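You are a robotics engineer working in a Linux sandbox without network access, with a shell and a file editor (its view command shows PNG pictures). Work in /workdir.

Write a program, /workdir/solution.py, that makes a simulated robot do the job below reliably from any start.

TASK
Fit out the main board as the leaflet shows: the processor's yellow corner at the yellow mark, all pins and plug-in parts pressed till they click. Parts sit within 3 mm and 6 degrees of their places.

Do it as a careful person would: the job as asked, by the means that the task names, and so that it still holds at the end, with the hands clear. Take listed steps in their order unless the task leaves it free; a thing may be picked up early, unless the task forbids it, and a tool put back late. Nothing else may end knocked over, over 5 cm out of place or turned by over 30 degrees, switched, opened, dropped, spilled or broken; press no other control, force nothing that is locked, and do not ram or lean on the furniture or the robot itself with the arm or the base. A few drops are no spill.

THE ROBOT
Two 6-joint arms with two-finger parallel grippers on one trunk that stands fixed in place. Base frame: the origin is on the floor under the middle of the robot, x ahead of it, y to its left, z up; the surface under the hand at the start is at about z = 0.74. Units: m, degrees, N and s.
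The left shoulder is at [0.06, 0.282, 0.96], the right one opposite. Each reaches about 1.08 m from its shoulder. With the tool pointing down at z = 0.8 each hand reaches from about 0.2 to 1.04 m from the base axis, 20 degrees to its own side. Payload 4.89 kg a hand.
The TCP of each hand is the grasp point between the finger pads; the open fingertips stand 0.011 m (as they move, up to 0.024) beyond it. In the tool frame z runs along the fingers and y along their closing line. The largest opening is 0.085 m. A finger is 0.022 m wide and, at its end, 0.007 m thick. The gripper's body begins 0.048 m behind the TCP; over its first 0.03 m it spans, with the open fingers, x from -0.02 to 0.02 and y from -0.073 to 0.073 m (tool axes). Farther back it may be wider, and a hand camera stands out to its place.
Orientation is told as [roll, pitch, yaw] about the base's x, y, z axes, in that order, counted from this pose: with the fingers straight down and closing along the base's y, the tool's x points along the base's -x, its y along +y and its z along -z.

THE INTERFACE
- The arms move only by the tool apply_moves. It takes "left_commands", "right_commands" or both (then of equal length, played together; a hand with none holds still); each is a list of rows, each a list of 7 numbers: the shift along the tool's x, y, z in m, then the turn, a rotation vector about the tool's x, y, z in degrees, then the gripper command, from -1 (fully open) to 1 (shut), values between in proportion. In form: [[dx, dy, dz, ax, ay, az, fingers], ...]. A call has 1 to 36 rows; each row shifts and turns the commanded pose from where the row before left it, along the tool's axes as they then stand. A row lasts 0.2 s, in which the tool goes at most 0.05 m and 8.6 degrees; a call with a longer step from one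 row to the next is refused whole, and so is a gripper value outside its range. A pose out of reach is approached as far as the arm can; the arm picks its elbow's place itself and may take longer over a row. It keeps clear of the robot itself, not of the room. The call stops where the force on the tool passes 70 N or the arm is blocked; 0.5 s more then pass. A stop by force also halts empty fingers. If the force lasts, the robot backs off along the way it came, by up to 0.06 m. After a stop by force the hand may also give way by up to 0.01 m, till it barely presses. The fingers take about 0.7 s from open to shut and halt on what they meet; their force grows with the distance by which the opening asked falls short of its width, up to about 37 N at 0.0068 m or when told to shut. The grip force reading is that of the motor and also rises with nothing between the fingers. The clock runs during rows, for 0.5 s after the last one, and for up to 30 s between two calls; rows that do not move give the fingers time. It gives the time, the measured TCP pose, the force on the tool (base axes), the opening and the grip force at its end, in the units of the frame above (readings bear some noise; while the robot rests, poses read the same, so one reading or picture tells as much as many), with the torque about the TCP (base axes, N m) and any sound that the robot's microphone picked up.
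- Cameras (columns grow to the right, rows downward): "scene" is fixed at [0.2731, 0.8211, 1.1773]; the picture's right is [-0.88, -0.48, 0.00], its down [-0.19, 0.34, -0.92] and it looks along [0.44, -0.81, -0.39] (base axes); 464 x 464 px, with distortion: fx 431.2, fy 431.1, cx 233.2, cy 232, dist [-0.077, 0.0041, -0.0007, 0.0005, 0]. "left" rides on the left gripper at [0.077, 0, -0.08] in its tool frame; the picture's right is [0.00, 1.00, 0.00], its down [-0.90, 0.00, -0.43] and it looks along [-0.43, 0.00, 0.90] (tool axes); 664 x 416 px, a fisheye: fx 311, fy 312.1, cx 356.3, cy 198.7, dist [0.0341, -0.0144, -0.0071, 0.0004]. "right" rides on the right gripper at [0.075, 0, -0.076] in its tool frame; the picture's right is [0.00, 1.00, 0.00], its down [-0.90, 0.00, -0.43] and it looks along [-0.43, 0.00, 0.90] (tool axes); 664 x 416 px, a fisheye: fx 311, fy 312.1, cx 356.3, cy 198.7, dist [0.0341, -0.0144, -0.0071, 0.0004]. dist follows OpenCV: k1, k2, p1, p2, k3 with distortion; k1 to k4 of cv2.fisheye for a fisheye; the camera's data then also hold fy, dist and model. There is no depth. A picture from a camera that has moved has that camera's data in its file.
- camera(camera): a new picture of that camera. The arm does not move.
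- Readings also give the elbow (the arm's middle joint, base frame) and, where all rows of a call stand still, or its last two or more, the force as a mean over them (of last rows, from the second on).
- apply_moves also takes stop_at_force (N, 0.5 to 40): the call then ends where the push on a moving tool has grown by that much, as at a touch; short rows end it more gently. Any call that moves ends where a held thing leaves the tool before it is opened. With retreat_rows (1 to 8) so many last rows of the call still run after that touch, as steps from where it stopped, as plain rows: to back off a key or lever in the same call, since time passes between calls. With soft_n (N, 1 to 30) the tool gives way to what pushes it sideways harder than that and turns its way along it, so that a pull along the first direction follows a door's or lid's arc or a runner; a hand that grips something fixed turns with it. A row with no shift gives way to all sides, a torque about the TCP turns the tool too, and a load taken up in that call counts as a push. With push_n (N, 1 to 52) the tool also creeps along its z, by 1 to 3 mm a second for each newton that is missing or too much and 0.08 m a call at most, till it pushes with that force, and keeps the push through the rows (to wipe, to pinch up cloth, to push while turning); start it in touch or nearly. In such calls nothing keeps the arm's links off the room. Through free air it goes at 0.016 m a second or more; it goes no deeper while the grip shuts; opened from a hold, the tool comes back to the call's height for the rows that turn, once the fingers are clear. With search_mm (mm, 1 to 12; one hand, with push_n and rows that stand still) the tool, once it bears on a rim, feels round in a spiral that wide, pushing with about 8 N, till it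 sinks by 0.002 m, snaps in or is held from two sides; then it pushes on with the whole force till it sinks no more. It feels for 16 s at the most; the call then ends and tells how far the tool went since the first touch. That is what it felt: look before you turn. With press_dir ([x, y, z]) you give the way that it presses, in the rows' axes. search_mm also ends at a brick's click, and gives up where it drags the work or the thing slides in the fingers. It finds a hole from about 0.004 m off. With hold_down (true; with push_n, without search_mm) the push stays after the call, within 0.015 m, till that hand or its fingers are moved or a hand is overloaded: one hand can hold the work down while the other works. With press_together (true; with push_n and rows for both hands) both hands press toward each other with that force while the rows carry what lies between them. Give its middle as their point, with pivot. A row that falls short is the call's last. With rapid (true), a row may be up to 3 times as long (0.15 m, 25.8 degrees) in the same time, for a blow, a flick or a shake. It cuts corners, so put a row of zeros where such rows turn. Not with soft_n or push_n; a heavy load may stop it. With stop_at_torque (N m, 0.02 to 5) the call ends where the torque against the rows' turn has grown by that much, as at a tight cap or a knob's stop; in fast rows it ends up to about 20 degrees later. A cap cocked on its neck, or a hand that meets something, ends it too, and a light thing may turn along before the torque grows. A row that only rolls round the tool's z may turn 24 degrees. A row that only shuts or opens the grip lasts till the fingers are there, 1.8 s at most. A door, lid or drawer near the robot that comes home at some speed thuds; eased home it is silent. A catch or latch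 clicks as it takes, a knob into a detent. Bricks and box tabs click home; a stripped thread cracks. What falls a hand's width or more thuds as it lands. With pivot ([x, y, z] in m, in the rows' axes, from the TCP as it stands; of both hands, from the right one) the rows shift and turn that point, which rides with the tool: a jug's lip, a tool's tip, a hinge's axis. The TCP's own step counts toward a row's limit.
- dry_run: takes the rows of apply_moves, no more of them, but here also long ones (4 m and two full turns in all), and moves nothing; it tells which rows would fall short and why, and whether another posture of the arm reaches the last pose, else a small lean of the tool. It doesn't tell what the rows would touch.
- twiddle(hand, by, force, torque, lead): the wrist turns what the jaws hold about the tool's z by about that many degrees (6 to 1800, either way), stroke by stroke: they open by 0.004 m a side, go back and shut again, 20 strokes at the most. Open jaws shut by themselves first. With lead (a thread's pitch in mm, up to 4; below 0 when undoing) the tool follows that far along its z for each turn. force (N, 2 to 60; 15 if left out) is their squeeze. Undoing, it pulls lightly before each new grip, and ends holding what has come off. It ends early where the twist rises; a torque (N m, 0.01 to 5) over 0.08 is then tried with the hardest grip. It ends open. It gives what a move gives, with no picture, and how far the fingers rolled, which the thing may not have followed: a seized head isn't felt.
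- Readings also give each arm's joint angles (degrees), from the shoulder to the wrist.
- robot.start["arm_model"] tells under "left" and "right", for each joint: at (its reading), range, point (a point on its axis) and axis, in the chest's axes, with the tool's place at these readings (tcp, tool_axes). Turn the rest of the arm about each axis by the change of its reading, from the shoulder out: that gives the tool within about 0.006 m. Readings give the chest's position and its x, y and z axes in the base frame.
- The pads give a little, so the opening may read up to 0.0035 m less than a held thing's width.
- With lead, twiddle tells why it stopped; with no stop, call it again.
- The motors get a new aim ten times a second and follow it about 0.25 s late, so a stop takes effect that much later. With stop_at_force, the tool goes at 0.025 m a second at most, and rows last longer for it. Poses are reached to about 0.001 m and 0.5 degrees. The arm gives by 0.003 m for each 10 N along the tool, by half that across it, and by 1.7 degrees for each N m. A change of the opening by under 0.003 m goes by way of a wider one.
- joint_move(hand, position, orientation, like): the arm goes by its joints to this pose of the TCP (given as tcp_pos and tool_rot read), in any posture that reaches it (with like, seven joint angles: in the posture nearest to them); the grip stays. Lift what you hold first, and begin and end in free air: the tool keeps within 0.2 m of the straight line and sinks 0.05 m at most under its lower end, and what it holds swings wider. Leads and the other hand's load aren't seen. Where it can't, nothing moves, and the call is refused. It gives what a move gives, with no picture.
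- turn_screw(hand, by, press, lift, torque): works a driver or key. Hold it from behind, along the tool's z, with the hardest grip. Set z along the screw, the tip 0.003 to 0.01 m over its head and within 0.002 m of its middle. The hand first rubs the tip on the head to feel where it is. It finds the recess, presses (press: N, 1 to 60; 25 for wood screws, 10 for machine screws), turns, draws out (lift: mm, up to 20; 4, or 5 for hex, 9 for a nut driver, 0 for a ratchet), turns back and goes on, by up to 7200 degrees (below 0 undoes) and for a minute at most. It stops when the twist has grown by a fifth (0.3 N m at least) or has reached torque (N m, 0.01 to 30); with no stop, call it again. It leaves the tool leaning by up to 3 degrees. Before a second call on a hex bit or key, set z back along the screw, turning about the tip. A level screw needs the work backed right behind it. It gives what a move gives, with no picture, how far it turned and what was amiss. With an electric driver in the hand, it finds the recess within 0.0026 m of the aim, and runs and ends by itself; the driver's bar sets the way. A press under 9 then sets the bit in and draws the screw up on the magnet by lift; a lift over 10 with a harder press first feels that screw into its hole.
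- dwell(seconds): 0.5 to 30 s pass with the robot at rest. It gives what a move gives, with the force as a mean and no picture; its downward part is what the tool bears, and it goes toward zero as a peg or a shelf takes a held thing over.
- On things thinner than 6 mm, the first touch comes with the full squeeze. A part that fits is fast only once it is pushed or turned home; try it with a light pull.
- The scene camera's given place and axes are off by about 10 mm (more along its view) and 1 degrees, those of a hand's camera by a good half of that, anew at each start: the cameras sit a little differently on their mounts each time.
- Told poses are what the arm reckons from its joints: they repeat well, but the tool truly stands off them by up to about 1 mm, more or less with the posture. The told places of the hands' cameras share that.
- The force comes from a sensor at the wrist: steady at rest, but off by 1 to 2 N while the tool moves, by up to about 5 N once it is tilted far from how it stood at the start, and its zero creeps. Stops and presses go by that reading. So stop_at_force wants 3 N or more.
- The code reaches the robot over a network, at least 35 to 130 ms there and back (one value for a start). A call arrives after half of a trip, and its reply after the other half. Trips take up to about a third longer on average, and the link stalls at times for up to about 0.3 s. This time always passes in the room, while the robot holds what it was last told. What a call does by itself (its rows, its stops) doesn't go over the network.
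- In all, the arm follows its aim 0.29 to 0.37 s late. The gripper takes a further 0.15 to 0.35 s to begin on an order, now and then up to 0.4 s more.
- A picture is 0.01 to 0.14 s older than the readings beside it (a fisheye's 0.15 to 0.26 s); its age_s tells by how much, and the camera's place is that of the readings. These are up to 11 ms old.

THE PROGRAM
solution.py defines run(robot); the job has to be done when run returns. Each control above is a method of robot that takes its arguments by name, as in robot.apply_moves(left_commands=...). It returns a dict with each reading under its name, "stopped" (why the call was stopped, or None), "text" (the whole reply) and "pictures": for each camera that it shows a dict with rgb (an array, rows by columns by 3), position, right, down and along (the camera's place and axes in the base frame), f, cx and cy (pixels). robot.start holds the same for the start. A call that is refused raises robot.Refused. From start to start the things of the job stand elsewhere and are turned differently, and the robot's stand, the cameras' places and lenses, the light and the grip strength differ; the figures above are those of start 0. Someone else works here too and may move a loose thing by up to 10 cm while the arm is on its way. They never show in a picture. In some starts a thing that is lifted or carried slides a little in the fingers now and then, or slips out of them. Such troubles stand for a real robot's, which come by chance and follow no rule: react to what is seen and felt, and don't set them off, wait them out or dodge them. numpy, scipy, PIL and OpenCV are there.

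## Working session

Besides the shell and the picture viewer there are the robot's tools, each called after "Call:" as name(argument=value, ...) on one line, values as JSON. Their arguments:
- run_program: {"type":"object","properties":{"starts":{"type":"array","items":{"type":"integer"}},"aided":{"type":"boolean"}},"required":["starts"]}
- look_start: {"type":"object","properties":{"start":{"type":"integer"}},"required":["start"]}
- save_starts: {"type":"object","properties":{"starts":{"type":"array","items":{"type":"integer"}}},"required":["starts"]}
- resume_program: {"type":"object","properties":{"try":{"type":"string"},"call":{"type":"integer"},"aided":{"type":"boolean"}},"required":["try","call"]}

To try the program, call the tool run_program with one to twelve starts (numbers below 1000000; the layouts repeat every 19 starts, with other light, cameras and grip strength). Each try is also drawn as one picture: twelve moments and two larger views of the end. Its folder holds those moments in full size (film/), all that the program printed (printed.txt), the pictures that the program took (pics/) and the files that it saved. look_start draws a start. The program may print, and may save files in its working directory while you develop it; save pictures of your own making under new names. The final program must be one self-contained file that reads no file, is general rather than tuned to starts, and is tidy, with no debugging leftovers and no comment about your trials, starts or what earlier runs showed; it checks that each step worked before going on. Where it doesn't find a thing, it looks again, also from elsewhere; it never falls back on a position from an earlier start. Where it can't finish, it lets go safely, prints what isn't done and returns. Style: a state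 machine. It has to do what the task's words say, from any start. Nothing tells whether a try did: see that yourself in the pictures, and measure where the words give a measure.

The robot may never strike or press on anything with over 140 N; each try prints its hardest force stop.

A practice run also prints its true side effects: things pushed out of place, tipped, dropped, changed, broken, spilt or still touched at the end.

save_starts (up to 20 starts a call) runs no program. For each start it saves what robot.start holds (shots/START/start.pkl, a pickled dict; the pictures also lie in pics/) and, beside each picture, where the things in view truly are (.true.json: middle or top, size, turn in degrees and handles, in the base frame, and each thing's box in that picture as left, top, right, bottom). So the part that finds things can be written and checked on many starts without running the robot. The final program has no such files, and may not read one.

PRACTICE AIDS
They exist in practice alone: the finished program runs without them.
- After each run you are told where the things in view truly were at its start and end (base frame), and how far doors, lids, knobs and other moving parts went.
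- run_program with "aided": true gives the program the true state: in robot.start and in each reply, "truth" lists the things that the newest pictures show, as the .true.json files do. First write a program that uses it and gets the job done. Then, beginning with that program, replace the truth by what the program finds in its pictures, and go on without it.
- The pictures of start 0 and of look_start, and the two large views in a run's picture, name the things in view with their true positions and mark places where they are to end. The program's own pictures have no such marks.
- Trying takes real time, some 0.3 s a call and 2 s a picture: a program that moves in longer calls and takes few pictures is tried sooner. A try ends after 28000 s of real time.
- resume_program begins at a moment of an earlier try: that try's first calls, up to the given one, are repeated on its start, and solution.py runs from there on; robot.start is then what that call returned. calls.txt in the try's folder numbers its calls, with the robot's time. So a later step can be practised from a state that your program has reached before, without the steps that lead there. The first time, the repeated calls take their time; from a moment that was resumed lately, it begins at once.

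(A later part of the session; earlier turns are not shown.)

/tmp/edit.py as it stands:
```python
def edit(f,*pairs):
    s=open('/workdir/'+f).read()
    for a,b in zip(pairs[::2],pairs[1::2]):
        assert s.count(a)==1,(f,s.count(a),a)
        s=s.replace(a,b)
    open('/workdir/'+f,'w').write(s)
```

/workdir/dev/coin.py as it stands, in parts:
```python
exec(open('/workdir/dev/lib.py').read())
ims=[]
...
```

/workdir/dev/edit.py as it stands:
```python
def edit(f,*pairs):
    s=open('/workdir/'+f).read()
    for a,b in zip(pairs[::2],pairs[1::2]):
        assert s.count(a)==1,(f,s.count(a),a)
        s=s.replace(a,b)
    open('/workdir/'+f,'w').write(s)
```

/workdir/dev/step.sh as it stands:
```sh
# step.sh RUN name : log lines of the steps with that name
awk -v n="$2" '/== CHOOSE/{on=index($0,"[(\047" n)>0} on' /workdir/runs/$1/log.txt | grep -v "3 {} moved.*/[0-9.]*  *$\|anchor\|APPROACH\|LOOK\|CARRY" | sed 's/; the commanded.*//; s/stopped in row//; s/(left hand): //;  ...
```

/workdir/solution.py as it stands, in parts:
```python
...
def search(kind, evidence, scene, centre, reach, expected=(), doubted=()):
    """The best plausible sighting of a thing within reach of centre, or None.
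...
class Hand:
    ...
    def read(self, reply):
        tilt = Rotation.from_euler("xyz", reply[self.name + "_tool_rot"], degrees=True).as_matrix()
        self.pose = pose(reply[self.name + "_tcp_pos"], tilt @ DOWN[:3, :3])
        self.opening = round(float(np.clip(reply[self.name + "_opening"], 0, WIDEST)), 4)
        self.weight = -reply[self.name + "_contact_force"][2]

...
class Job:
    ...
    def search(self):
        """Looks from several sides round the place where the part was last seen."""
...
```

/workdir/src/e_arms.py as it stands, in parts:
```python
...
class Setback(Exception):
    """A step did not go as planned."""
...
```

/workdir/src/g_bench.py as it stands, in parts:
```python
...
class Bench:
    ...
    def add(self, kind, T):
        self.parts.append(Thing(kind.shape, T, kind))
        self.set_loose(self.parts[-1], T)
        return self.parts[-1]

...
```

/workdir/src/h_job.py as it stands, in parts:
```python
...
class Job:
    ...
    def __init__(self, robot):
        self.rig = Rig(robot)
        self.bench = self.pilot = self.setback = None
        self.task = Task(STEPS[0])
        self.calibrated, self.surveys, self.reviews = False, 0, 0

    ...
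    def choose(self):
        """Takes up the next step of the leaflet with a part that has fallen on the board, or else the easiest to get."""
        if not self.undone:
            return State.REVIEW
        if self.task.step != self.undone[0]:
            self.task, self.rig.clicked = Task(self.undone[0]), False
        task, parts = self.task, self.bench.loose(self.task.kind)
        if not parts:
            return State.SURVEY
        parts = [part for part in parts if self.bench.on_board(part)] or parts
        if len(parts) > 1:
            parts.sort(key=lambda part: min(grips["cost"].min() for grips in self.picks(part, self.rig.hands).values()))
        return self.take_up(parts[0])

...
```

```bash
cd /workdir; grep -n "pop\|thud" runs/029_start78/log.txt | cut -c1-220; sh dev/step.sh 029_start78 sound | cut -c1-175 | head -50
```

```text
287:  777.6 #334      l 3 {} moved (0.0 0.0 0.0)  F (0.6 0.3 0.7) op 21.6/21.7  ['heard: pop']
448: 1124.3 #484      l 22 {} moved (-74.8 -115.6 85.4)  F (2.6 0.5 -2.4) op 24.5/0.0 stopped in row 12 (left hand): the held thing left the tool ['heard: thud']
 1090.1 #472 == CHOOSE  [('sound card', (-102, 38, 0.7))] cpu 235 mem 444
 1090.1 #472    plan left 19.0 [w56 tip(4,26,28) v3.8 t11 g6.5 s0.0 c6.1] HO [w2 tip(0,-1,47) v5.5 t15 g6.5 s0.0 c7.0]
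 1104.0 #477    sight True  (0.4 -0.1 0.4)(0.7 0.3 0.2) ev57 score 0.38/476 truth(0.5 -0.2 -0.9) tilt 81/81
 1104.0 #477    plan left 18.5 [w56 tip(5,30,28) v5.0 t12 g6.5 s0.0 c5.5] HO [w2 tip(0,-1,47) v5.5 t15 g6.5 s0.0 c7.0]
 1104.0 #477   PICK  
 1109.5 #479      l 7 {'sf': 5} moved (-4.5 -2.4 -25.7)  F (1.4 -0.1 0.0) op 69.7/69.0  
 1114.3 #481      lift sound card 0.0
 1114.3 #481   HAND_OVER  w2 tip(0,-1,47) v5.5 t15 g6.5 s0.0 c7.0
 1124.3 #484      l 22 {} moved (-74.8 -115.6 85.4)  F (2.6 0.5 -2.4) op 24.5/0.0  12 the held thing left the tool ['heard: thud']
 1125.9 #485      l 4 {} moved (1.0 0.0 2.4)  F (1.7 -0.7 0.0) op 0.0/0.0  
 1125.9 #485   RECOVER the sound card slipped out of the fingers 
 1125.9 #485   SEARCH  
 1131.0 #489    seek (728.4 249.0 755.0) (756.0 270.6 755.5) ev58 score 0.63/368 truth(0.0 0.4 -0.5) tilt 90/90
 1131.0 #489    plan left 19.5 [w56 tip(6,3,28) v5.8 t4 g6.5 s0.0 c3.7] HO [w3 tip(1,-24,27) v8.5 t15 g6.5 s0.0 c9.8]
 1145.9 #494    sight True  (0.0 -0.0 0.4)(-0.0 0.2 -0.2) ev59 score 0.47/396 truth(-0.0 0.4 -0.9) tilt 89/90
 1145.9 #494    plan left 19.2 [w56 tip(9,-3,28) v8.6 t4 g6.5 s0.0 c2.5] HO [w3 tip(1,-29,26) v8.7 t15 g6.5 s0.0 c10.8]
 1145.9 #494   PICK  
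 1152.3 #496      l 8 {'sf': 5} moved (-0.5 -2.6 -33.9)  F (1.3 0.2 0.7) op 69.7/69.0  
 1156.4 #498      lift sound card 2.2
 1156.4 #498   HAND_OVER  w3 tip(1,-29,26) v8.7 t15 g6.5 s0.0 c10.8
 1171.5 #504    load True (-0.1 0.2 0.8)(1.1 0.4 -0.3) ev60 score 0.54/263 truth(-0.2 0.2 -1.2) tilt 46/46
 1176.3 #506      r 10 {'sf': 4} moved (12.2 30.5 -29.6)  F (-1.1 0.6 -0.4) op 13.7/13.1  
 1183.3 #509   ALIGN  w3 tip(1,-29,26) v8.7 t15 g6.5 s0.0 c10.8
 1196.5 #515    load True (0.1 -0.8 -0.5)(-0.0 -0.2 -0.1) ev61 score 0.53/231 truth(0.3 -0.1 0.5) tilt 0/0
 1196.5 #515   SEAT  
 1202.0 #517      r 11 {'sf': 4} moved (-1.0 -0.2 -6.7) at (-0.3 -0.3 6.0)(0.3 -0.1 -0.1) F (-0.2 -0.2 -0.8) op 1.6/0.0  8 TOUCH
 1204.2 #518      r 7 {'push_n': 13, 'soft_n': 2} moved (-0.3 0.3 -5.5) at (-0.4 -0.4 0.6)(-0.1 -0.3 -0.1) F (-1.0 0.9 12.3) op 1.6/0.0  ['heard: snap']
 1204.2 #518   RELEASE  
 1208.9 #520   VERIFY  
 1208.9 #522    fitted sound card beside 0.8 height 0.2 tilt 0.2 (-0.7 -0.3 0.1)(-0.1 -0.2 -0.2) ev62 score 0.55/234 truth(-0.4 -1.3 0.6) tilt 0/0
```

```bash
cd /workdir; sh dev/step.sh 029_start82 coin | grep -v "push_n': 15\|4 {'sf': 4}" | cut -c1-165 | head -40; echo; sh dev/step.sh 029_start84 push | grep -A14 "slipped" | cut -c1-165 | head -20
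```

```text
  719.8 #321 == CHOOSE  [('coin cell', (-99, -20, 0.6))] cpu 160 mem 390
  719.8 #321    plan left 6.9 [w3 tip(-0,0,12) v4.1 t2 g6.5 s0.0 c4.7]
  730.4 #326    sight True held (0.0 -1.5 1.5)(0.0 1.7 1.2) ev36 score 0.52/36
  730.4 #326    plan left 6.3 [w3 tip(-0,0,12) v4.1 t0 g6.5 s0.0 c4.0]
  730.4 #326   PICK  
  735.1 #328      l 7 {'sf': 5} moved (0.8 0.4 -28.1)  F (-1.1 -0.2 -0.2) op 16.4/16.2  
  739.2 #330      lift coin cell 0.2
  739.2 #330   ALIGN  w3 tip(-0,-0,12) v4.1 t0 g6.5 s0.0 c2.2
  741.5 #331      l 8 {} moved (67.2 -79.6 26.9)  F (0.1 -0.2 -0.8) op 0.0/0.0  8 the held thing left the tool 
  743.1 #332   RECOVER the coin cell slipped out of the fingers 
  743.1 #332   SEARCH  
  748.2 #336    seek (600.1 137.3 755.0) (490.0 217.5 741.7) ev37 score 0.54/52
  748.2 #336    plan left 41.4 [w20 tip(0,0,1) v2.4 t4 g2.5 s0.6 c25.0] HO [w3 tip(-7,0,20) v3.7 t45 g6.5 s0.0 c7.4]
  758.0 #341    sight True  (-0.2 0.3 0.3)(7.3 2.0 -27.2) ev38 score 0.42/52
  758.0 #341    plan left 38.2 [w20 tip(0,0,1) v2.4 t11 g2.5 s0.1 c21.8] HO [w3 tip(-7,0,20) v3.7 t45 g6.5 s0.0 c7.4]
  761.5 #343    sight True  (0.0 0.3 -0.0)(-4.1 -0.8 17.4) ev39 score 0.47/76
  761.5 #343    plan left 38.9 [w20 tip(0,0,1) v2.4 t7 g2.5 s0.3 c22.5] HO [w3 tip(-7,0,20) v3.7 t45 g6.5 s0.0 c7.4]
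  764.8 #345    sight True  (0.1 0.1 -0.2)(0.0 0.0 7.2) ev40 score 0.45/77
  764.8 #345    plan left 39.7 [w20 tip(0,0,1) v2.4 t7 g2.5 s0.4 c23.3] HO [w3 tip(-7,0,20) v3.7 t45 g6.5 s0.0 c7.4]
  764.8 #345   PICK  
  770.1 #347      l 7 {'sf': 5} moved (-1.2 2.4 -26.2)  F (-0.5 -0.1 0.1) op 24.8/25.0  
  771.3 #348      l 3 {'sf': 4} moved (0.0 0.1 0.0)  F (-0.7 -0.6 0.2) op 24.8/25.0  3 TOUCH
  776.5 #351      lift coin cell -0.3
  776.5 #351   HAND_OVER  w3 tip(-7,0,20) v3.7 t45 g6.5 s0.0 c7.4
  782.8 #353      l 16 {} moved (61.4 -125.4 75.9)  F (0.3 -2.1 -2.4) op 19.6/0.0  
  786.8 #357    load True (1.1 -0.3 -1.9)(0.1 -0.0 0.0) ev41 score 0.52/40
  790.6 #359      r 6 {'sf': 4} moved (0.4 13.0 -15.8)  F (-0.1 -0.5 -0.5) op 12.9/13.2  
  798.3 #362   ALIGN  w3 tip(-7,0,19) v3.7 t45 g6.5 s0.0 c7.4
  811.1 #368    load True (-0.2 0.5 -0.2)(0.0 0.1 0.0) ev42 score 0.40/23
  811.1 #368   SEAT  
  817.0 #370      r 11 {'sf': 4} moved (0.0 -0.1 -14.0) at (-0.2 0.3 -0.5)(0.1 0.2 -0.1) F (-0.1 -0.5 -0.6) op 3.2/0.0  
  819.2 #371      r 7 {'push_n': 13, 'soft_n': 2} moved (-0.3 -0.1 -1.7) at (-0.2 0.5 -2.1)(0.7 -0.4 0.0) F (-0.4 -0.3 14.0) op 3.2/0.0  
  821.2 #372      r 6 {'push_n': 22, 'soft_n': 4} moved (0.0 -0.3 -0.2) at (-0.2 0.8 -2.2)(1.5 -0.3 0.3) F (-1.4 -0.5 20.3) op 3.2/0.0  
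  821.2 #372   RELEASE  
  825.4 #374   VERIFY  
  825.4 #376    fitted coin cell beside 0.2 height 0.0 tilt 0.3 (0.0 0.1 0.0)(-0.3 0.1 0.5) ev43 score 0.68/47
  825.4 #376   ROLL  
  968.0 #433   VERIFY  
  974.7 #436    fitted coin cell beside 0.1 height -0.8 tilt 0.5 (-0.0 -0.1 -0.8)(0.3 0.4 -0.1) ev44 score 0.60/37

  515.7 #227   RECOVER the push pin slipped out of the fingers 
  515.7 #227   SEARCH  
  526.4 #232    seek (630.6 -52.9 755.0) (699.0 2.1 821.8) ev22 score 0.42/20 truth(-33.0 34.9 -38.8) tilt 23/0
  526.4 #232    plan left 5.8 [w13 tip(0,2,24) v10.6 t8 g6.5 s0.0 c3.8]
  541.6 #237    sight False  (0.0 -0.0 -0.0)(0.0 0.0 0.0) ev23 score 0.15/98 truth(-33.0 34.9 -38.8) tilt 23/0
  541.6 #237   SEARCH  
  554.2 #242    seek (699.0 2.1 755.0) None ev24 score 0.00/0 truth(-33.0 34.9 7.0) tilt 0/0
  568.5 #246    seek (699.0 2.1 755.0) None ev25 score 0.00/0 truth(-33.0 34.9 7.0) tilt 0/0
  568.5 #246   SURVEY  
  624.0 #280    stock 16 views; missing [] mounts ['(-1.2 -6.4 3.3)(0.3 0.0 0.3)', '(3.0 2.7 -1.6)(-0.3 0.1 0.0)']
  624.0 #280 == CHOOSE  [('push pin', (-2.5, 57.5, 0.7))] cpu 198 mem 445
  624.0 #280    plan right 23.3 [w4 tip(-1,0,0) v1.8 t10 g6.5 s0.0 c15.7] HO [w13 tip(-0,-0,26) v8.8 t0 g6.5 s0.0 c1.6]
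  655.6 #285    sight True  (0.2 0.2 2.2)(3.9 -105.1 -1.0) ev27 score 0.49/136 truth(-0.1 -0.1 -0.1) tilt 89/90
  655.6 #285    plan right 15.9 [w4 tip(0,-4,0) v4.3 t5 g6.5 s0.0 c8.3] HO [w13 tip(-0,-0,26) v8.8 t0 g6.5 s0.0 c1.6]
  655.6 #285   PICK  
```

```bash
cd /workdir; sed -n 278,300p runs/029_start78/log.txt | cut -c1-175; echo; grep -A60 " ROLL" runs/029_start82/log.txt | grep "push_n\|snap" | cut -c1-150 | tail -20; echo; grep -h "pop" runs/0{14,15,18,23,25}_*/log.txt | wc -l; for f in $(grep -l "pop" runs/0{14,15,18,23,25,29}_*/log.txt); do awk -v f=$f '/== CHOOSE/{n=$5 $6} /pop/{print f, n, $0}' $f | cut -c1-190; done
```

```text
  757.3 #324   CARRY  
  757.3 #324   ALIGN  w14 tip(-8,-4,9) v7.1 t0 g4.0 s0.0 c4.2
  766.1 #329    anchor (-0.8 0.8 0.0)(0.0 0.0 -0.0) ['(0.0 0.0 0.4)(0.1 -0.0 0.0)', '(-0.2 -0.1 0.6)(-0.1 -0.1 -0.2)'] elev [59, 30] dist [146, 229]
  766.1 #329    load True (-0.2 0.9 -0.4)(-0.1 -0.1 0.0) ev36 score 0.43/55
  766.1 #329   SEAT  
  771.3 #331      l 10 {'stop_at_force': 4} moved (0.0 -0.3 -4.0) at (-0.2 0.0 7.1)(-0.1 0.3 -0.0) F (0.7 0.0 3.1) op 14.0/0.0 stopped in row 7 (left hand): TOUCH; the command
  773.5 #332      l 7 {'push_n': 13, 'soft_n': 2} moved (0.1 -0.3 -1.9) at (0.2 -0.5 5.3)(-0.4 -0.2 -0.2) F (2.3 -0.2 10.0) op 13.7/0.0  
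  775.5 #333      l 6 {'push_n': 22, 'soft_n': 4} moved (0.0 0.5 -7.7) at (0.3 -0.1 -2.4)(-0.6 -0.5 -0.4) F (-1.4 2.3 19.1) op 13.7/0.0  ['heard: snap']
  775.5 #333   RELEASE  
  777.6 #334      l 3 {} moved (0.0 0.0 0.0)  F (0.6 0.3 0.7) op 21.6/21.7  ['heard: pop']
  779.8 #335   VERIFY  
  779.8 #337    anchor (0.1 -0.1 0.0)(0.0 0.0 0.0) ['(0.0 -0.0 0.4)(0.1 -0.1 0.0)', '(-0.2 -0.2 0.2)(-0.1 -0.1 -0.1)'] elev [62, 31] dist [156, 232]
  779.8 #337    fitted buzzer beside 0.3 height 0.3 tilt 1.2 (0.3 -0.1 0.2)(-0.8 -0.9 0.0) ev37 score 0.46/64
  779.8 #337   PRESS  
  783.3 #338      l 3 {} moved (0.0 0.0 -0.1)  F (0.2 0.7 0.0) op 0.0/0.0  
  790.5 #340      l 8 {'stop_at_force': 4} moved (0.5 0.0 -11.5)  F (0.7 0.2 1.1) op 0.0/0.0 stopped in row 7 (left hand): TOUCH; the commanded pose now lies on the row's line
  792.8 #341      l 8 {'push_n': 27.0} moved (0.5 -0.3 -0.4)  F (-4.4 0.3 26.4) op 0.0/0.0  
  794.8 #342   VERIFY  
  794.8 #344    anchor (0.9 -0.7 0.0)(0.0 0.0 -0.0) ['(-0.0 0.0 0.4)(-0.0 -0.2 -0.0)', '(0.8 -0.8 -0.1)(-0.1 -0.2 -0.2)'] elev [60, 31] dist [165, 233]
  794.8 #344    fitted buzzer beside 0.1 height 0.7 tilt 0.7 (0.1 -0.1 0.6)(-0.6 -0.3 -0.0) ev38 score 0.49/47
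  794.8 #344 == CHOOSE  [('coin cell', (-99, -20, 0.6))] cpu 192 mem 444
  794.8 #344   LOOK  
  794.8 #344    plan left 7.5 [w3 tip(0,-0,12) v4.1 t0 g6.5 s0.0 c5.3]

  843.8 #382      l 12 {'push_n': 15} moved (0.6 -12.2 1.0)  F (-0.6 0.2 17.7) op 3.2/0.0  
  846.9 #383      l 12 {'push_n': 15} moved (-0.6 -10.8 -2.4)  F (0.2 0.3 17.3) op 3.2/0.0  
  860.8 #389      l 12 {'push_n': 15} moved (1.5 -11.4 1.1)  F (-2.8 1.0 18.0) op 3.2/0.0  
  864.0 #390      l 12 {'push_n': 15} moved (-0.7 -11.3 -2.0)  F (-1.0 4.0 16.8) op 3.2/0.0  
  878.0 #396      l 12 {'push_n': 15} moved (1.3 -11.8 0.4)  F (-1.5 1.1 14.4) op 3.2/0.0  
  881.2 #397      l 12 {'push_n': 15} moved (-1.3 -11.9 -1.8)  F (-0.9 2.4 16.9) op 3.2/0.0  
  895.2 #403      l 12 {'push_n': 15} moved (1.1 -11.3 1.5)  F (-0.9 3.3 17.5) op 3.2/0.0  
  898.4 #404      l 12 {'push_n': 15} moved (-0.1 -11.6 -1.5)  F (-0.6 5.9 18.0) op 3.2/0.0  
  912.2 #410      l 12 {'push_n': 15} moved (1.0 -11.4 1.6)  F (-2.0 4.6 20.3) op 3.2/0.0  
  915.4 #411      l 12 {'push_n': 15} moved (-0.2 -11.9 -2.0)  F (-0.9 8.8 18.6) op 3.2/0.0  
  929.2 #417      l 12 {'push_n': 15} moved (1.3 -12.3 0.5)  F (-2.2 1.6 14.9) op 3.2/0.0  
  932.3 #418      l 12 {'push_n': 15} moved (-0.9 -11.2 -1.3)  F (0.1 4.8 18.0) op 3.2/0.0  
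  946.5 #424      l 12 {'push_n': 15} moved (1.7 -11.1 1.2)  F (-0.7 4.5 17.6) op 3.2/0.0  
  949.6 #425      l 12 {'push_n': 15} moved (-1.0 -12.1 -1.9)  F (-0.1 6.9 19.2) op 3.2/0.0  
  963.9 #431      l 12 {'push_n': 15} moved (1.5 -11.3 1.1)  F (-0.3 0.6 17.7) op 3.2/0.0  ['heard: snap']
 1017.8 #453      l 9 {'stop_at_force': 4} moved (0.6 -0.2 -10.6) at (0.1 -0.2 0.3)(-0.2 0.0 0.0) F (-1.4 -0.2 -1.3) op 6.3/0.0 stopped in row 9 (left

0
runs/029_start78/log.txt [('buzzer',(-27,   777.6 #334      l 3 {} moved (0.0 0.0 0.0)  F (0.6 0.3 0.7) op 21.6/21.7  ['heard: pop']
```

```bash
cd /workdir; grep " #340 " runs/029_start78/log.txt | cut -c150-300; python3 - <<'EOF'
import ast,re,collections
s=open('solution.py').read(); t=ast.parse(s)
names=collections.Counter(re.findall(r'[A-Za-z_]\w*',s))
defs=[]
for n in ast.walk(t):
    if isinstance(n,(ast.FunctionDef,ast.ClassDef)): defs.append(n.name)
    if isinstance(n,ast.Name) and isinstance(n.ctx,ast.Store): defs.append(n.id)
    if isinstance(n,ast.Attribute) and isinstance(n.ctx,ast.Store): defs.append(n.attr)
    if isinstance(n,ast.arg): defs.append(n.arg)
    if isinstance(n,(ast.Import,ast.ImportFrom)): defs+= [a.asname or a.name for a in n.names]
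print('single use:',sorted({d for d in defs if names[d]==1}))
L=s.split('\n'); print('longest',sorted(map(len,L))[-12:], sum(len(l)>120 for l in L), len(s))
print([l for l in L if 'print(' in l or 'open(' in l])
print([l.strip() for l in L if re.search(r'(?i)\b(trial|debug|todo|run \d|start \d|truth)',l)])
EOF
sed -n 1,32p solution.py
```

```text
now lies on the row's line, as far along as th ['heard: snap']
single use: ['align', 'approach', 'calibrate', 'carry', 'choose', 'finish', 'give_up', 'hand_over', 'nudge', 'recover', 'release', 'review', 'surveys', 'verify']
longest [128, 128, 129, 129, 130, 130, 130, 130, 132, 133, 142, 161] 60 147191
['                print(f"{kind.name}: it sits home, but no click was heard")', '        print(f"{task.kind.name}: {setback}")', '        print("Not done: " + ", ".join(name for name, _ in self.undone) if self.undone else "The board is fitted out.")']
['trials = [(kind.rests[0], place) for place in [*places[:4], *places[:1], *places[4:]]] \\', 'for count, (rests, place) in enumerate(trials):']
"""Fits out the main board as the leaflet shows.

Lengths are in metres, except in the descriptions of shapes, which are in millimetres.
A pose is a 4 x 4 matrix.
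"""
import copy
import enum
import functools
import itertools
import re

import cv2
import numpy as np
from scipy.spatial.transform import Rotation

MM = 0.001
TABLE_Z = 0.74
X, Y, Z = np.eye(3)
RANDOM = np.random.default_rng(0)


# ---------------------------------------------------------------- poses

def unit(v):
    v = np.asarray(v, float)
    return v / (np.linalg.norm(v, axis=-1, keepdims=True) + 1e-12)


def dot(a, b):
    return np.sum(a * b, -1)
```

```bash
cd /workdir; grep -l Traceback runs/0{1[0-9],2[0-9]}_*/log.txt 2>/dev/null; awk 'length>124{print FILENAME":"FNR": "length": "$0}' src/*.py
```

```text
src/b_things.py:10: 142:     "slate": (62, 61, 58), "brass": (70, 48, 18), "pink": (150, 80, 100), "lime": (75, 110, 45), "sky": (55, 95, 130), "any": (110, 110, 110),
src/b_things.py:14: 161: SHADING = {"silver": (0.3, 0.6), "gold": (0.35, 0.6), "slate": (0.4, 0.3), "brass": (0.4, 0.35), "black": (0.35, 0.5), "white": (0.2, 0.35), "grey": (0.15, 0.4),
src/b_things.py:131: 125:     solids += [Solid([(170, 0), (330, 0), (330, 275)], span, "any", "y", sharp=False) for span in ((340, 700), (-800, -400))]
src/b_things.py:168: 132:             Solid(octagon(width / 2, np.ptp(span) / 2) + (0, np.mean(span)), (bevel - length / 2, length / 2 - bevel), colour, "x")]
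src/b_things.py:197: 127:     return Shape(finned(50, 50, 34, (10, 10), "silver", "slate") + [s for k in range(4) for s in placed(leg, yaw=45 + 90 * k)])
src/b_things.py:325: 129:     return Kind("carrier", Shape(carrier.solids + [s.moved(T) for shape, T in load for s in shape.solids], 3.0), flips=HALF_TURN)
src/d_finding.py:123: 128:         for rays, depths, colours in zip(*[np.array_split(a, 6) for a in (self.rays, self.depth.ravel(), self.colour.ravel())]):
src/d_finding.py:136: 128:         self.known = np.max([LIKELIHOOD[self.enlarged(colour), self.tone] for colour in nearby], 0).clip(1.5).astype(np.float16)
src/d_finding.py:179: 126:         total, views = total + (gain.max(0) if shape.radius < 0.07 else np.maximum(gain, 0).sum(0)) * visible, views + visible
src/d_finding.py:196: 125:     scale = np.r_[np.array([1, 1, 0 if flat else 0.8]) * (0.002 + shape.radius / 10), np.radians([8 * (not flat)] * 2 + [9])]
src/d_finding.py:247: 130:         self.merit = fit.score + 0.1 * np.clip(self.colours, -2, 1.5) - (0 if kind.flat else unlikeliness(kind, self.pose, scene))
src/d_finding.py:349: 127:             votes[some] += np.sum(np.clip(inner - outer, -0.2, 0.25) * (inner > paper) * view.lens.shows(pixels[:, 1::2]).T, 0)
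src/e_arms.py:75: 125:                 np.arccos(dot(tool_z, across)), np.arctan2(dot(np.cross(-strut, tool_x), tool_z), dot(-strut, tool_x))], -1))
src/e_arms.py:105: 133:             + [(0, side * (half + out), tip - back, radius) for side in (-1, 1) for out, back, radius in ((14, 48, 27), (5, 14, 18))]
src/e_arms.py:191: 128:             raise Setback(f"the {hand.name} hand fell short: {stopped or 'it came too near the robot or the end of its reach'}")
src/f_plans.py:81: 129:         cost += 5 * dot(outward, towards) ** 4 + 6 * np.hypot(*towards[:2]) * np.cos(azimuth - np.radians(heading(towards))) ** 4
src/f_plans.py:103: 130: GRIP = np.dtype([("tool", float, (4, 4))] + [(name, float) for name in "width depth cover risk lever gap shortfall cost".split()])
src/f_plans.py:128: 130:             touch = under[(under[:, 1] < tip - 1.2 * MM) & (under[:, 2] < low + 0.35 * MM) & (under[:, 3] > high - 0.35 * MM), :2]
src/f_plans.py:248: 126:     return np.array([[(lean @ frame((6.5 * MM + finger_reach(width)) * Z, -Z, side * Y), width, 4 * MM, 2 * MM, 0, 0, 0, 0, 0)
src/g_bench.py:73: 126:         trays = [tray for tray, holder in self.holders(part.kind) if distance_between(T, holder) < 4 * MM and T[2, 2] > 0.985]
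src/g_bench.py:89: 126:         sought = {index: stocked(shape, [(part.shape, part.local) for part in loads[index]] if known[index] else marks[index])
src/g_bench.py:199: 127:             fit = Fit(BOARD, self.board.pose, [view], (3, 3, 1.5, 0.4, 0.4, 0.8), self.scene(self.board), (12, 6, 3, 2), about)
src/g_bench.py:285: 126:             room = min(hand_room(hand.pose[None], between, relief, 3)[0] for between in np.linspace(hand.opening, opening, 3))
src/h_job.py:151: 127:             task.seats = {hand: seatings(hand, task.kind, grips_of(task.kind), self.target, relief) for hand in self.rig.hands}
src/h_job.py:220: 127:         if task.plan is None or task.plan.grip["cost"] > NUDGE_COST + 6 * task.nudges - 3 * len(task.spoilt) and not part.base:
src/h_job.py:426: 130:         options = [(hand, grip) for hand in rig.hands for grip in seatings(hand, task.kind, pressing(task.kind), upright, relief)]
src/h_job.py:497: 125:                 self.bench.doubted[task.kind] += [apply(T, task.kind.shape.middle) for _, T in self.bench.holders(task.kind)]
```

```bash
cd /workdir; cp -r src /tmp/src_bak; python3 - <<'EOF'
import sys; sys.path.insert(0,'/workdir/dev')
from edit import edit
edit('src/h_job.py','self.calibrated, self.surveys, self.reviews = False, 0, 0','self.calibrated, self.reviews = False, 0')
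edit('src/b_things.py','''    "slate": (62, 61, 58), "brass": (70, 48, 18), "pink": (150, 80, 100), "lime": (75, 110, 45), "sky": (55, 95, 130), "any": (110, 110, 110),
    "table": (170, 168, 150), "blue mat": (63, 82, 105), "green mat": (60, 81, 66), "grey mat": (118, 123, 116),
''','''    "slate": (62, 61, 58), "brass": (70, 48, 18), "pink": (150, 80, 100), "lime": (75, 110, 45),
    "sky": (55, 95, 130), "any": (110, 110, 110), "table": (170, 168, 150),
    "blue mat": (63, 82, 105), "green mat": (60, 81, 66), "grey mat": (118, 123, 116),
''','''"brass": (0.4, 0.35), "black": (0.35, 0.5), "white": (0.2, 0.35), "grey": (0.15, 0.4),
           "table": (0.12, 0.35), "blue mat"''','''"brass": (0.4, 0.35),
           "black": (0.35, 0.5), "white": (0.2, 0.35), "grey": (0.15, 0.4), "table": (0.12, 0.35),
           "blue mat"''')
edit('src/e_arms.py','''            raise Setback(f"the {hand.name} hand fell short: {stopped or 'it came too near the robot or the end of its reach'}")
''','''            raise Setback(f"the {hand.name} hand fell short: {stopped or 'it came too near the end of its room'}")
''')
edit('src/h_job.py','''"""Takes up the next step of the leaflet with a part that has fallen on the board, or else the easiest to get."""''','''"""Takes up the leaflet's next step with a part that has fallen on the board, or else the easiest to get."""''')
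EOF
cat > dev/wrap.py <<'EOF'
import ast,glob,io,tokenize
W=120
def once(src):
    L=src.split('\n'); toks=list(tokenize.generate_tokens(io.StringIO(src).readline))
    for n,l in enumerate(L,1):
        if len(l)<=W or l in skip: continue
        stack=[]; cands=[]; fs=0; first=0
        for i,t in enumerate(toks):
            if t.start[0]>n: break
            if i and toks[i-1].type in(tokenize.NEWLINE,tokenize.INDENT,tokenize.DEDENT) or (i and toks[i-1].type==tokenize.NL and not stack): first=t.start[1]
            if t.type==tokenize.FSTRING_START: fs+=1
            if t.start[0]==n and not fs and i and toks[i-1].end[0]==n and t.type not in(tokenize.NEWLINE,tokenize.NL):
                pr=None
                if t.string in('for','if') and t.type==tokenize.NAME: pr=0 if t.string=='for' else 0.4
                elif toks[i-1].string==',' and stack: pr=0.5
                elif t.string in('or','and','else'): pr=0.3
                elif t.string in('+','-','@','&','|') and t.start[1]>toks[i-1].end[1] and toks[i+1].start[1]>t.end[1]: pr=0.8
                if pr is not None:
                    block=L[n-1].lstrip().startswith(('if ','elif ','for ','while '))
                    ind=stack[-1]+1 if stack else first+(8 if block else 4); c=t.start[1]
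                    if c<=W-2 and ind+len(l)-c<=W and c>ind+12: cands.append((len(stack)*(1 if stack else 0)+pr+(1.2 if not stack else 0)-c/400,c,ind,bool(stack)))
            if t.type==tokenize.FSTRING_END: fs-=1
            if t.type==tokenize.OP and t.string in '([{': stack.append(t.start[1])
            if t.type==tokenize.OP and t.string in ')]}': stack.pop()
        if not cands: skip.add(l); print('LEFT',l); continue
        _,c,ind,br=min(cands); L[n-1:n]=[l[:c].rstrip()+('' if br else ' \\'),' '*ind+l[c:]]; print(L[n-1][-70:],'\n    >>',L[n].strip()[:80]) if V else None
        return '\n'.join(L)
    return None
V=False; skip=set()
for f in sorted(glob.glob('/workdir/src/*.py')):
    s=s0=open(f).read()
    while (r:=once(s)) is not None: s=r
    assert ast.dump(ast.parse(s))==ast.dump(ast.parse(s0)); open(f,'w').write(s)
EOF
python3 dev/wrap.py; diff -r /tmp/src_bak src | grep "^>" | cut -c3- | head -150
```

```text
LEFT     """The grips with their cost and gap for a part at T, and by how much, up to allowance, the hand has to stay higher."""
LEFT     """For either way round of the hand: the grips, first to last, of one stroke that rolls an upright disc by its top."""
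LEFT         """Moves the board to where the first view shows it, and gives the views corrected so that they agree with it."""
LEFT         """The best fit of a part on or a little above its seat; one that is only laid down may lie the wrong way round."""
        rows = [(point[facing], along[facing])] + [s.contour(eye, self.step)
                                                   for s in self.solids if s.radius and s.sharp]
    "slate": (62, 61, 58), "brass": (70, 48, 18), "pink": (150, 80, 100), "lime": (75, 110, 45),
    "sky": (55, 95, 130), "any": (110, 110, 110), "table": (170, 168, 150),
    "blue mat": (63, 82, 105), "green mat": (60, 81, 66), "grey mat": (118, 123, 116),
SHADING = {"silver": (0.3, 0.6), "gold": (0.35, 0.6), "slate": (0.4, 0.3), "brass": (0.4, 0.35),
           "black": (0.35, 0.5), "white": (0.2, 0.35), "grey": (0.15, 0.4), "table": (0.12, 0.35),
           "blue mat": (0.15, 0.4), "green mat": (0.12, 0.4), "grey mat": (0.15, 0.4)}
    solids = [s for name, (x, y, _), yaw in holders if name in SOCKETS
              for s in placed(socket(name, "grey"), x, y, yaw=yaw)]
              block((-116, 16), (515, 625), (0, 25), "any", False),
              block((-146, 124), (-452, -368), (0, 14), "any", False),
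    key_caps = [(x, y) for x in (-122, -72, -22)
                for y in (372, 422, 472)] + [(43, 382), (43, 402), (34, 468), (52, 470)]
    solids += [Solid([(170, 0), (330, 0), (330, 275)], span, "any", "y", sharp=False)
               for span in ((340, 700), (-800, -400))]
    [("memory card", (-0.5, -94.5, 1.5), 0), ("memory card", (-0.5, -59.5, 1.5), 0),
     ("processor", (-52.3, 67.5, 13), 90)]
            Solid(octagon(width / 2, np.ptp(span) / 2) + (0, np.mean(span)),
                  (bevel - length / 2, length / 2 - bevel), colour, "x")]
    return Shape(finned(50, 50, 34, (10, 10), "silver", "slate")
                 + [s for k in range(4) for s in placed(leg, yaw=45 + 90 * k)])
    solids = [block(1.6, (first, last), (shoulder, 56), colour),
              block(1.6, (-tab / 2, notch - 1), (0, shoulder), colour),
    solids += [block(1.6 + 2 * PAINT, y, (0.7, 3.8), "gold")
               for y in ((1 - tab / 2, notch - 2), (notch + 2, tab / 2 - 1))]
        ups = {"x": turn(Y, -90), "X": turn(Y, 90), "y": turn(X, 90), "Y": turn(X, -90), "z": np.eye(4),
               "Z": turn(X, 180),
        return Shape([s for s, radius in zip(self.shape.solids, self.shape.radii) if radius > 2 * MM],
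                     self.shape.step / MM)
    return Kind("carrier", Shape(carrier.solids + [s.moved(T) for shape, T in load for s in shape.solids], 3.0),
                flips=HALF_TURN)
            self.edges = [Edges(view, shape, self.pose,
                                [*around, *(hand for hand in view.hands if hand[0] is not shape)],
            sightings = [(Fit(hand_shape(view.opening), view.tool, [view], (1, 1, 1, 0.3, 0.3, 0.3),
                              reaches=reaches[1:],
        for rays, depths, colours in zip(*[np.array_split(a, 6)
                                           for a in (self.rays, self.depth.ravel(), self.colour.ravel())]):
        self.known = np.max([LIKELIHOOD[self.enlarged(colour), self.tone] for colour in nearby],
                            0).clip(1.5).astype(np.float16)
        total, views = total + (gain.max(0) if shape.radius < 0.07
                                else np.maximum(gain, 0).sum(0)) * visible, views + visible
    scale = np.r_[np.array([1, 1, 0 if flat else 0.8]) * (0.002 + shape.radius / 10),
                  np.radians([8 * (not flat)] * 2 + [9])]
        tried[..., :3, :3] = Rotation.from_rotvec(steps[..., 3:].reshape(-1, 3)).as_matrix().reshape(count, tries, 3,
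                                                                                                     3) \
        fit = Fit(kind.shape, guess, [one.view for one in evidence], slack, scene, (8, 4, 2) if kind.flat
                  else (5, 3, 2))
        self.merit = fit.score + 0.1 * np.clip(self.colours, -2, 1.5) - (0 if kind.flat
                                                                         else unlikeliness(kind, self.pose, scene))
        best = max([best] + [Sighting(kind, pivot @ yaw @ inverse(pivot) @ level, evidence, scene)
                             for yaw in YAWS[::4]],
            votes[some] += np.sum(np.clip(inner - outer, -0.2,
                                          0.25) * (inner > paper) * view.lens.shows(pixels[:, 1::2]).T, 0)
    fingers, body = clouds[0][clouds[0][:, 2] > border], clouds[1][(clouds[1][:, 2] <= border)
                                                                   & (clouds[1][:, 2] > -0.17)]
                np.arccos(dot(tool_z, across)), np.arctan2(dot(np.cross(-strut, tool_x), tool_z),
                                                           dot(-strut, tool_x))], -1))
        centres = [(a + (b - a) * share) * self.mirror for a, b, _, count in limbs
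                   for share in np.linspace(0, 1, count)]
            + [(0, side * (half + out), tip - back, radius) for side in (-1, 1)
               for out, back, radius in ((14, 48, 27), (5, 14, 18))]
        if stopped or distance_between(hand.pose, way[-1]) > within \
                or angle_between(hand.pose, way[-1]) > within / 0.003:
            raise Setback(f"the {hand.name} hand fell short: {stopped or 'it came too near the end of its room'}")
        rows = np.maximum(distance_between(fine[1:], fine[:-1]) / ROW_SHIFT,
                          angle_between(fine[1:], fine[:-1]) / ROW_TURN)
        cost += 5 * dot(outward, towards) ** 4 \
            + 6 * np.hypot(*towards[:2]) * np.cos(azimuth - np.radians(heading(towards))) ** 4
GRIP = np.dtype([("tool", float, (4, 4))]
                + [(name, float) for name in "width depth cover risk lever gap shortfall cost".split()])
            touch = under[(under[:, 1] < tip - 1.2 * MM) & (under[:, 2] < low + 0.35 * MM)
                          & (under[:, 3] > high - 0.35 * MM), :2]
        low, high = [side * (far - shape.cast(apply(base, side * far * Y),
                                              unit(grid - side * far * Y) @ base[:3, :3].T)[0])
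                poses, opening = backed(tools[group], flat["depth"][group] * share), min(width + 2 * gap * spread,
                                                                                         WIDEST)
    return np.array([[(lean @ frame((6.5 * MM + finger_reach(width)) * Z, -Z, side * Y), width, 4 * MM, 2 * MM, 0, 0,
                       0, 0, 0)
        trays = [tray for tray, holder in self.holders(part.kind) if distance_between(T, holder) < 4 * MM
                 and T[2, 2] > 0.985]
        sought = {index: stocked(shape, [(part.shape, part.local) for part in loads[index]] if known[index]
                                 else marks[index])
                free = [T for T in expected
                        if all(distance_between(T, part.pose) > 5 * MM for part in self.loose(kind))]
                fit = Fit(thing.shape, thing.pose, views, (3, 3, 0.5, 0.1, 0.1, 1.5), self.scene(thing), (10, 5, 2),
                          near)
            fit = Fit(BOARD, self.board.pose, [view], (3, 3, 1.5, 0.4, 0.4, 0.8), self.scene(self.board),
                      (12, 6, 3, 2), about)
            room = min(hand_room(hand.pose[None], between, relief, 3)[0]
                       for between in np.linspace(hand.opening, opening, 3))
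                eye = apply(self.bench.room.pose, (x, y * hand.side, 0.27)) + RANDOM.uniform(-jitter, jitter,
                                                                                             3) * (1, 1, 0)
            views.append(self.picture_from(hand, [aimed(hand, middle - apply(turn(Z, a), 0.05 * X), 5, a)
                                                  for a in yaws]))
        self.calibrated, self.reviews = False, 0
        """Takes up the leaflet's next step with a part that has fallen on the board, or else the easiest to get."""
            task.seats = {hand: seatings(hand, task.kind, grips_of(task.kind), self.target, relief)
                          for hand in self.rig.hands}
        if task.plan is None or task.plan.grip["cost"] > NUDGE_COST + 6 * task.nudges - 3 * len(task.spoilt) \
                and not part.base:
        fingers = Fit(hand_shape(giver.opening), giver.pose, [across], (1.2, 1.2, 1.2, 0.2, 0.2, 0.2),
                      centre=part.middle)
        views = self.both_views(hand, lifted(self.target, task.kind.entry + HOVER / 2)[:3, 3],
                                afresh=task.rounds % 2 == 0)
        return State.PRESS if kind.push and beside < 3 * MM and not askew and tilt < 9 and task.presses < 3 \
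            else State.LOOK
        options = [(hand, grip) for hand in rig.hands
                   for grip in seatings(hand, task.kind, pressing(task.kind), upright, relief)]
        options = [(hand, rated(hand, stroke, self.target, relief)) for hand in rig.hands
                   for stroke in rolling(task.kind)]
                self.bench.doubted[task.kind] += [apply(T, task.kind.shape.middle)
                                                  for _, T in self.bench.holders(task.kind)]
```

```bash
cd /workdir; grep -n -A3 "reshape(count, tries" src/d_finding.py; grep -n -B1 -A4 "reaches=reaches\[1:\]" src/c_vision.py; grep -n -A3 "self.edges = \[Edges" src/c_vision.py; grep -n -A3 'ups = {"x"' src/b_things.py; grep -n -A3 "low, high = \[side" src/f_plans.py
```

```text
205:        tried[..., :3, :3] = Rotation.from_rotvec(steps[..., 3:].reshape(-1, 3)).as_matrix().reshape(count, tries, 3,
206-                                                                                                     3) \
207-            @ poses[:, None, :3, :3]
208-        tried[..., :3, 3] = carried(poses, shape.middle[None]) + steps[..., :3] - tried[..., :3, :3] @ shape.middle
--
210:        scores = support(evidence, kind, tried, detail)[0].reshape(count, tries)
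211:        poses = tried.reshape(count, tries, 4, 4)[np.arange(count), scores.argmax(1)]
212-    return poses
213-
214-
252-            sightings = [(Fit(hand_shape(view.opening), view.tool, [view], (1, 1, 1, 0.3, 0.3, 0.3),
253:                              reaches=reaches[1:],
254-                              centre=tcp), view.tool, tcp, 0),
255-                         (Fit(BOARD, board, [view], (3, 3, 3, 0.6, 0.6, 1), reaches=reaches), board, centre, 1)]
256-            for found, expected, about, on_board in sightings:
257-                if found.score > 0.3:
191:            self.edges = [Edges(view, shape, self.pose,
192-                                [*around, *(hand for hand in view.hands if hand[0] is not shape)],
193-                                reach) for view in views]
194-            for spread in spreads(reach):
267:        ups = {"x": turn(Y, -90), "X": turn(Y, 90), "y": turn(X, 90), "Y": turn(X, -90), "z": np.eye(4),
268-               "Z": turn(X, 180),
269-               "v": turn(X, 90) @ turn(Z, 45), "w": turn(X, 90) @ turn(Z, -45)}
270-        self.rests = [np.array([ups[letter] for letter in group]) for group in rests.split()]
160:        low, high = [side * (far - shape.cast(apply(base, side * far * Y),
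161-                                              unit(grid - side * far * Y) @ base[:3, :3].T)[0])
162-                     for side in (-1, 1)]
163-        hit = np.isfinite(low) & np.isfinite(high)
```

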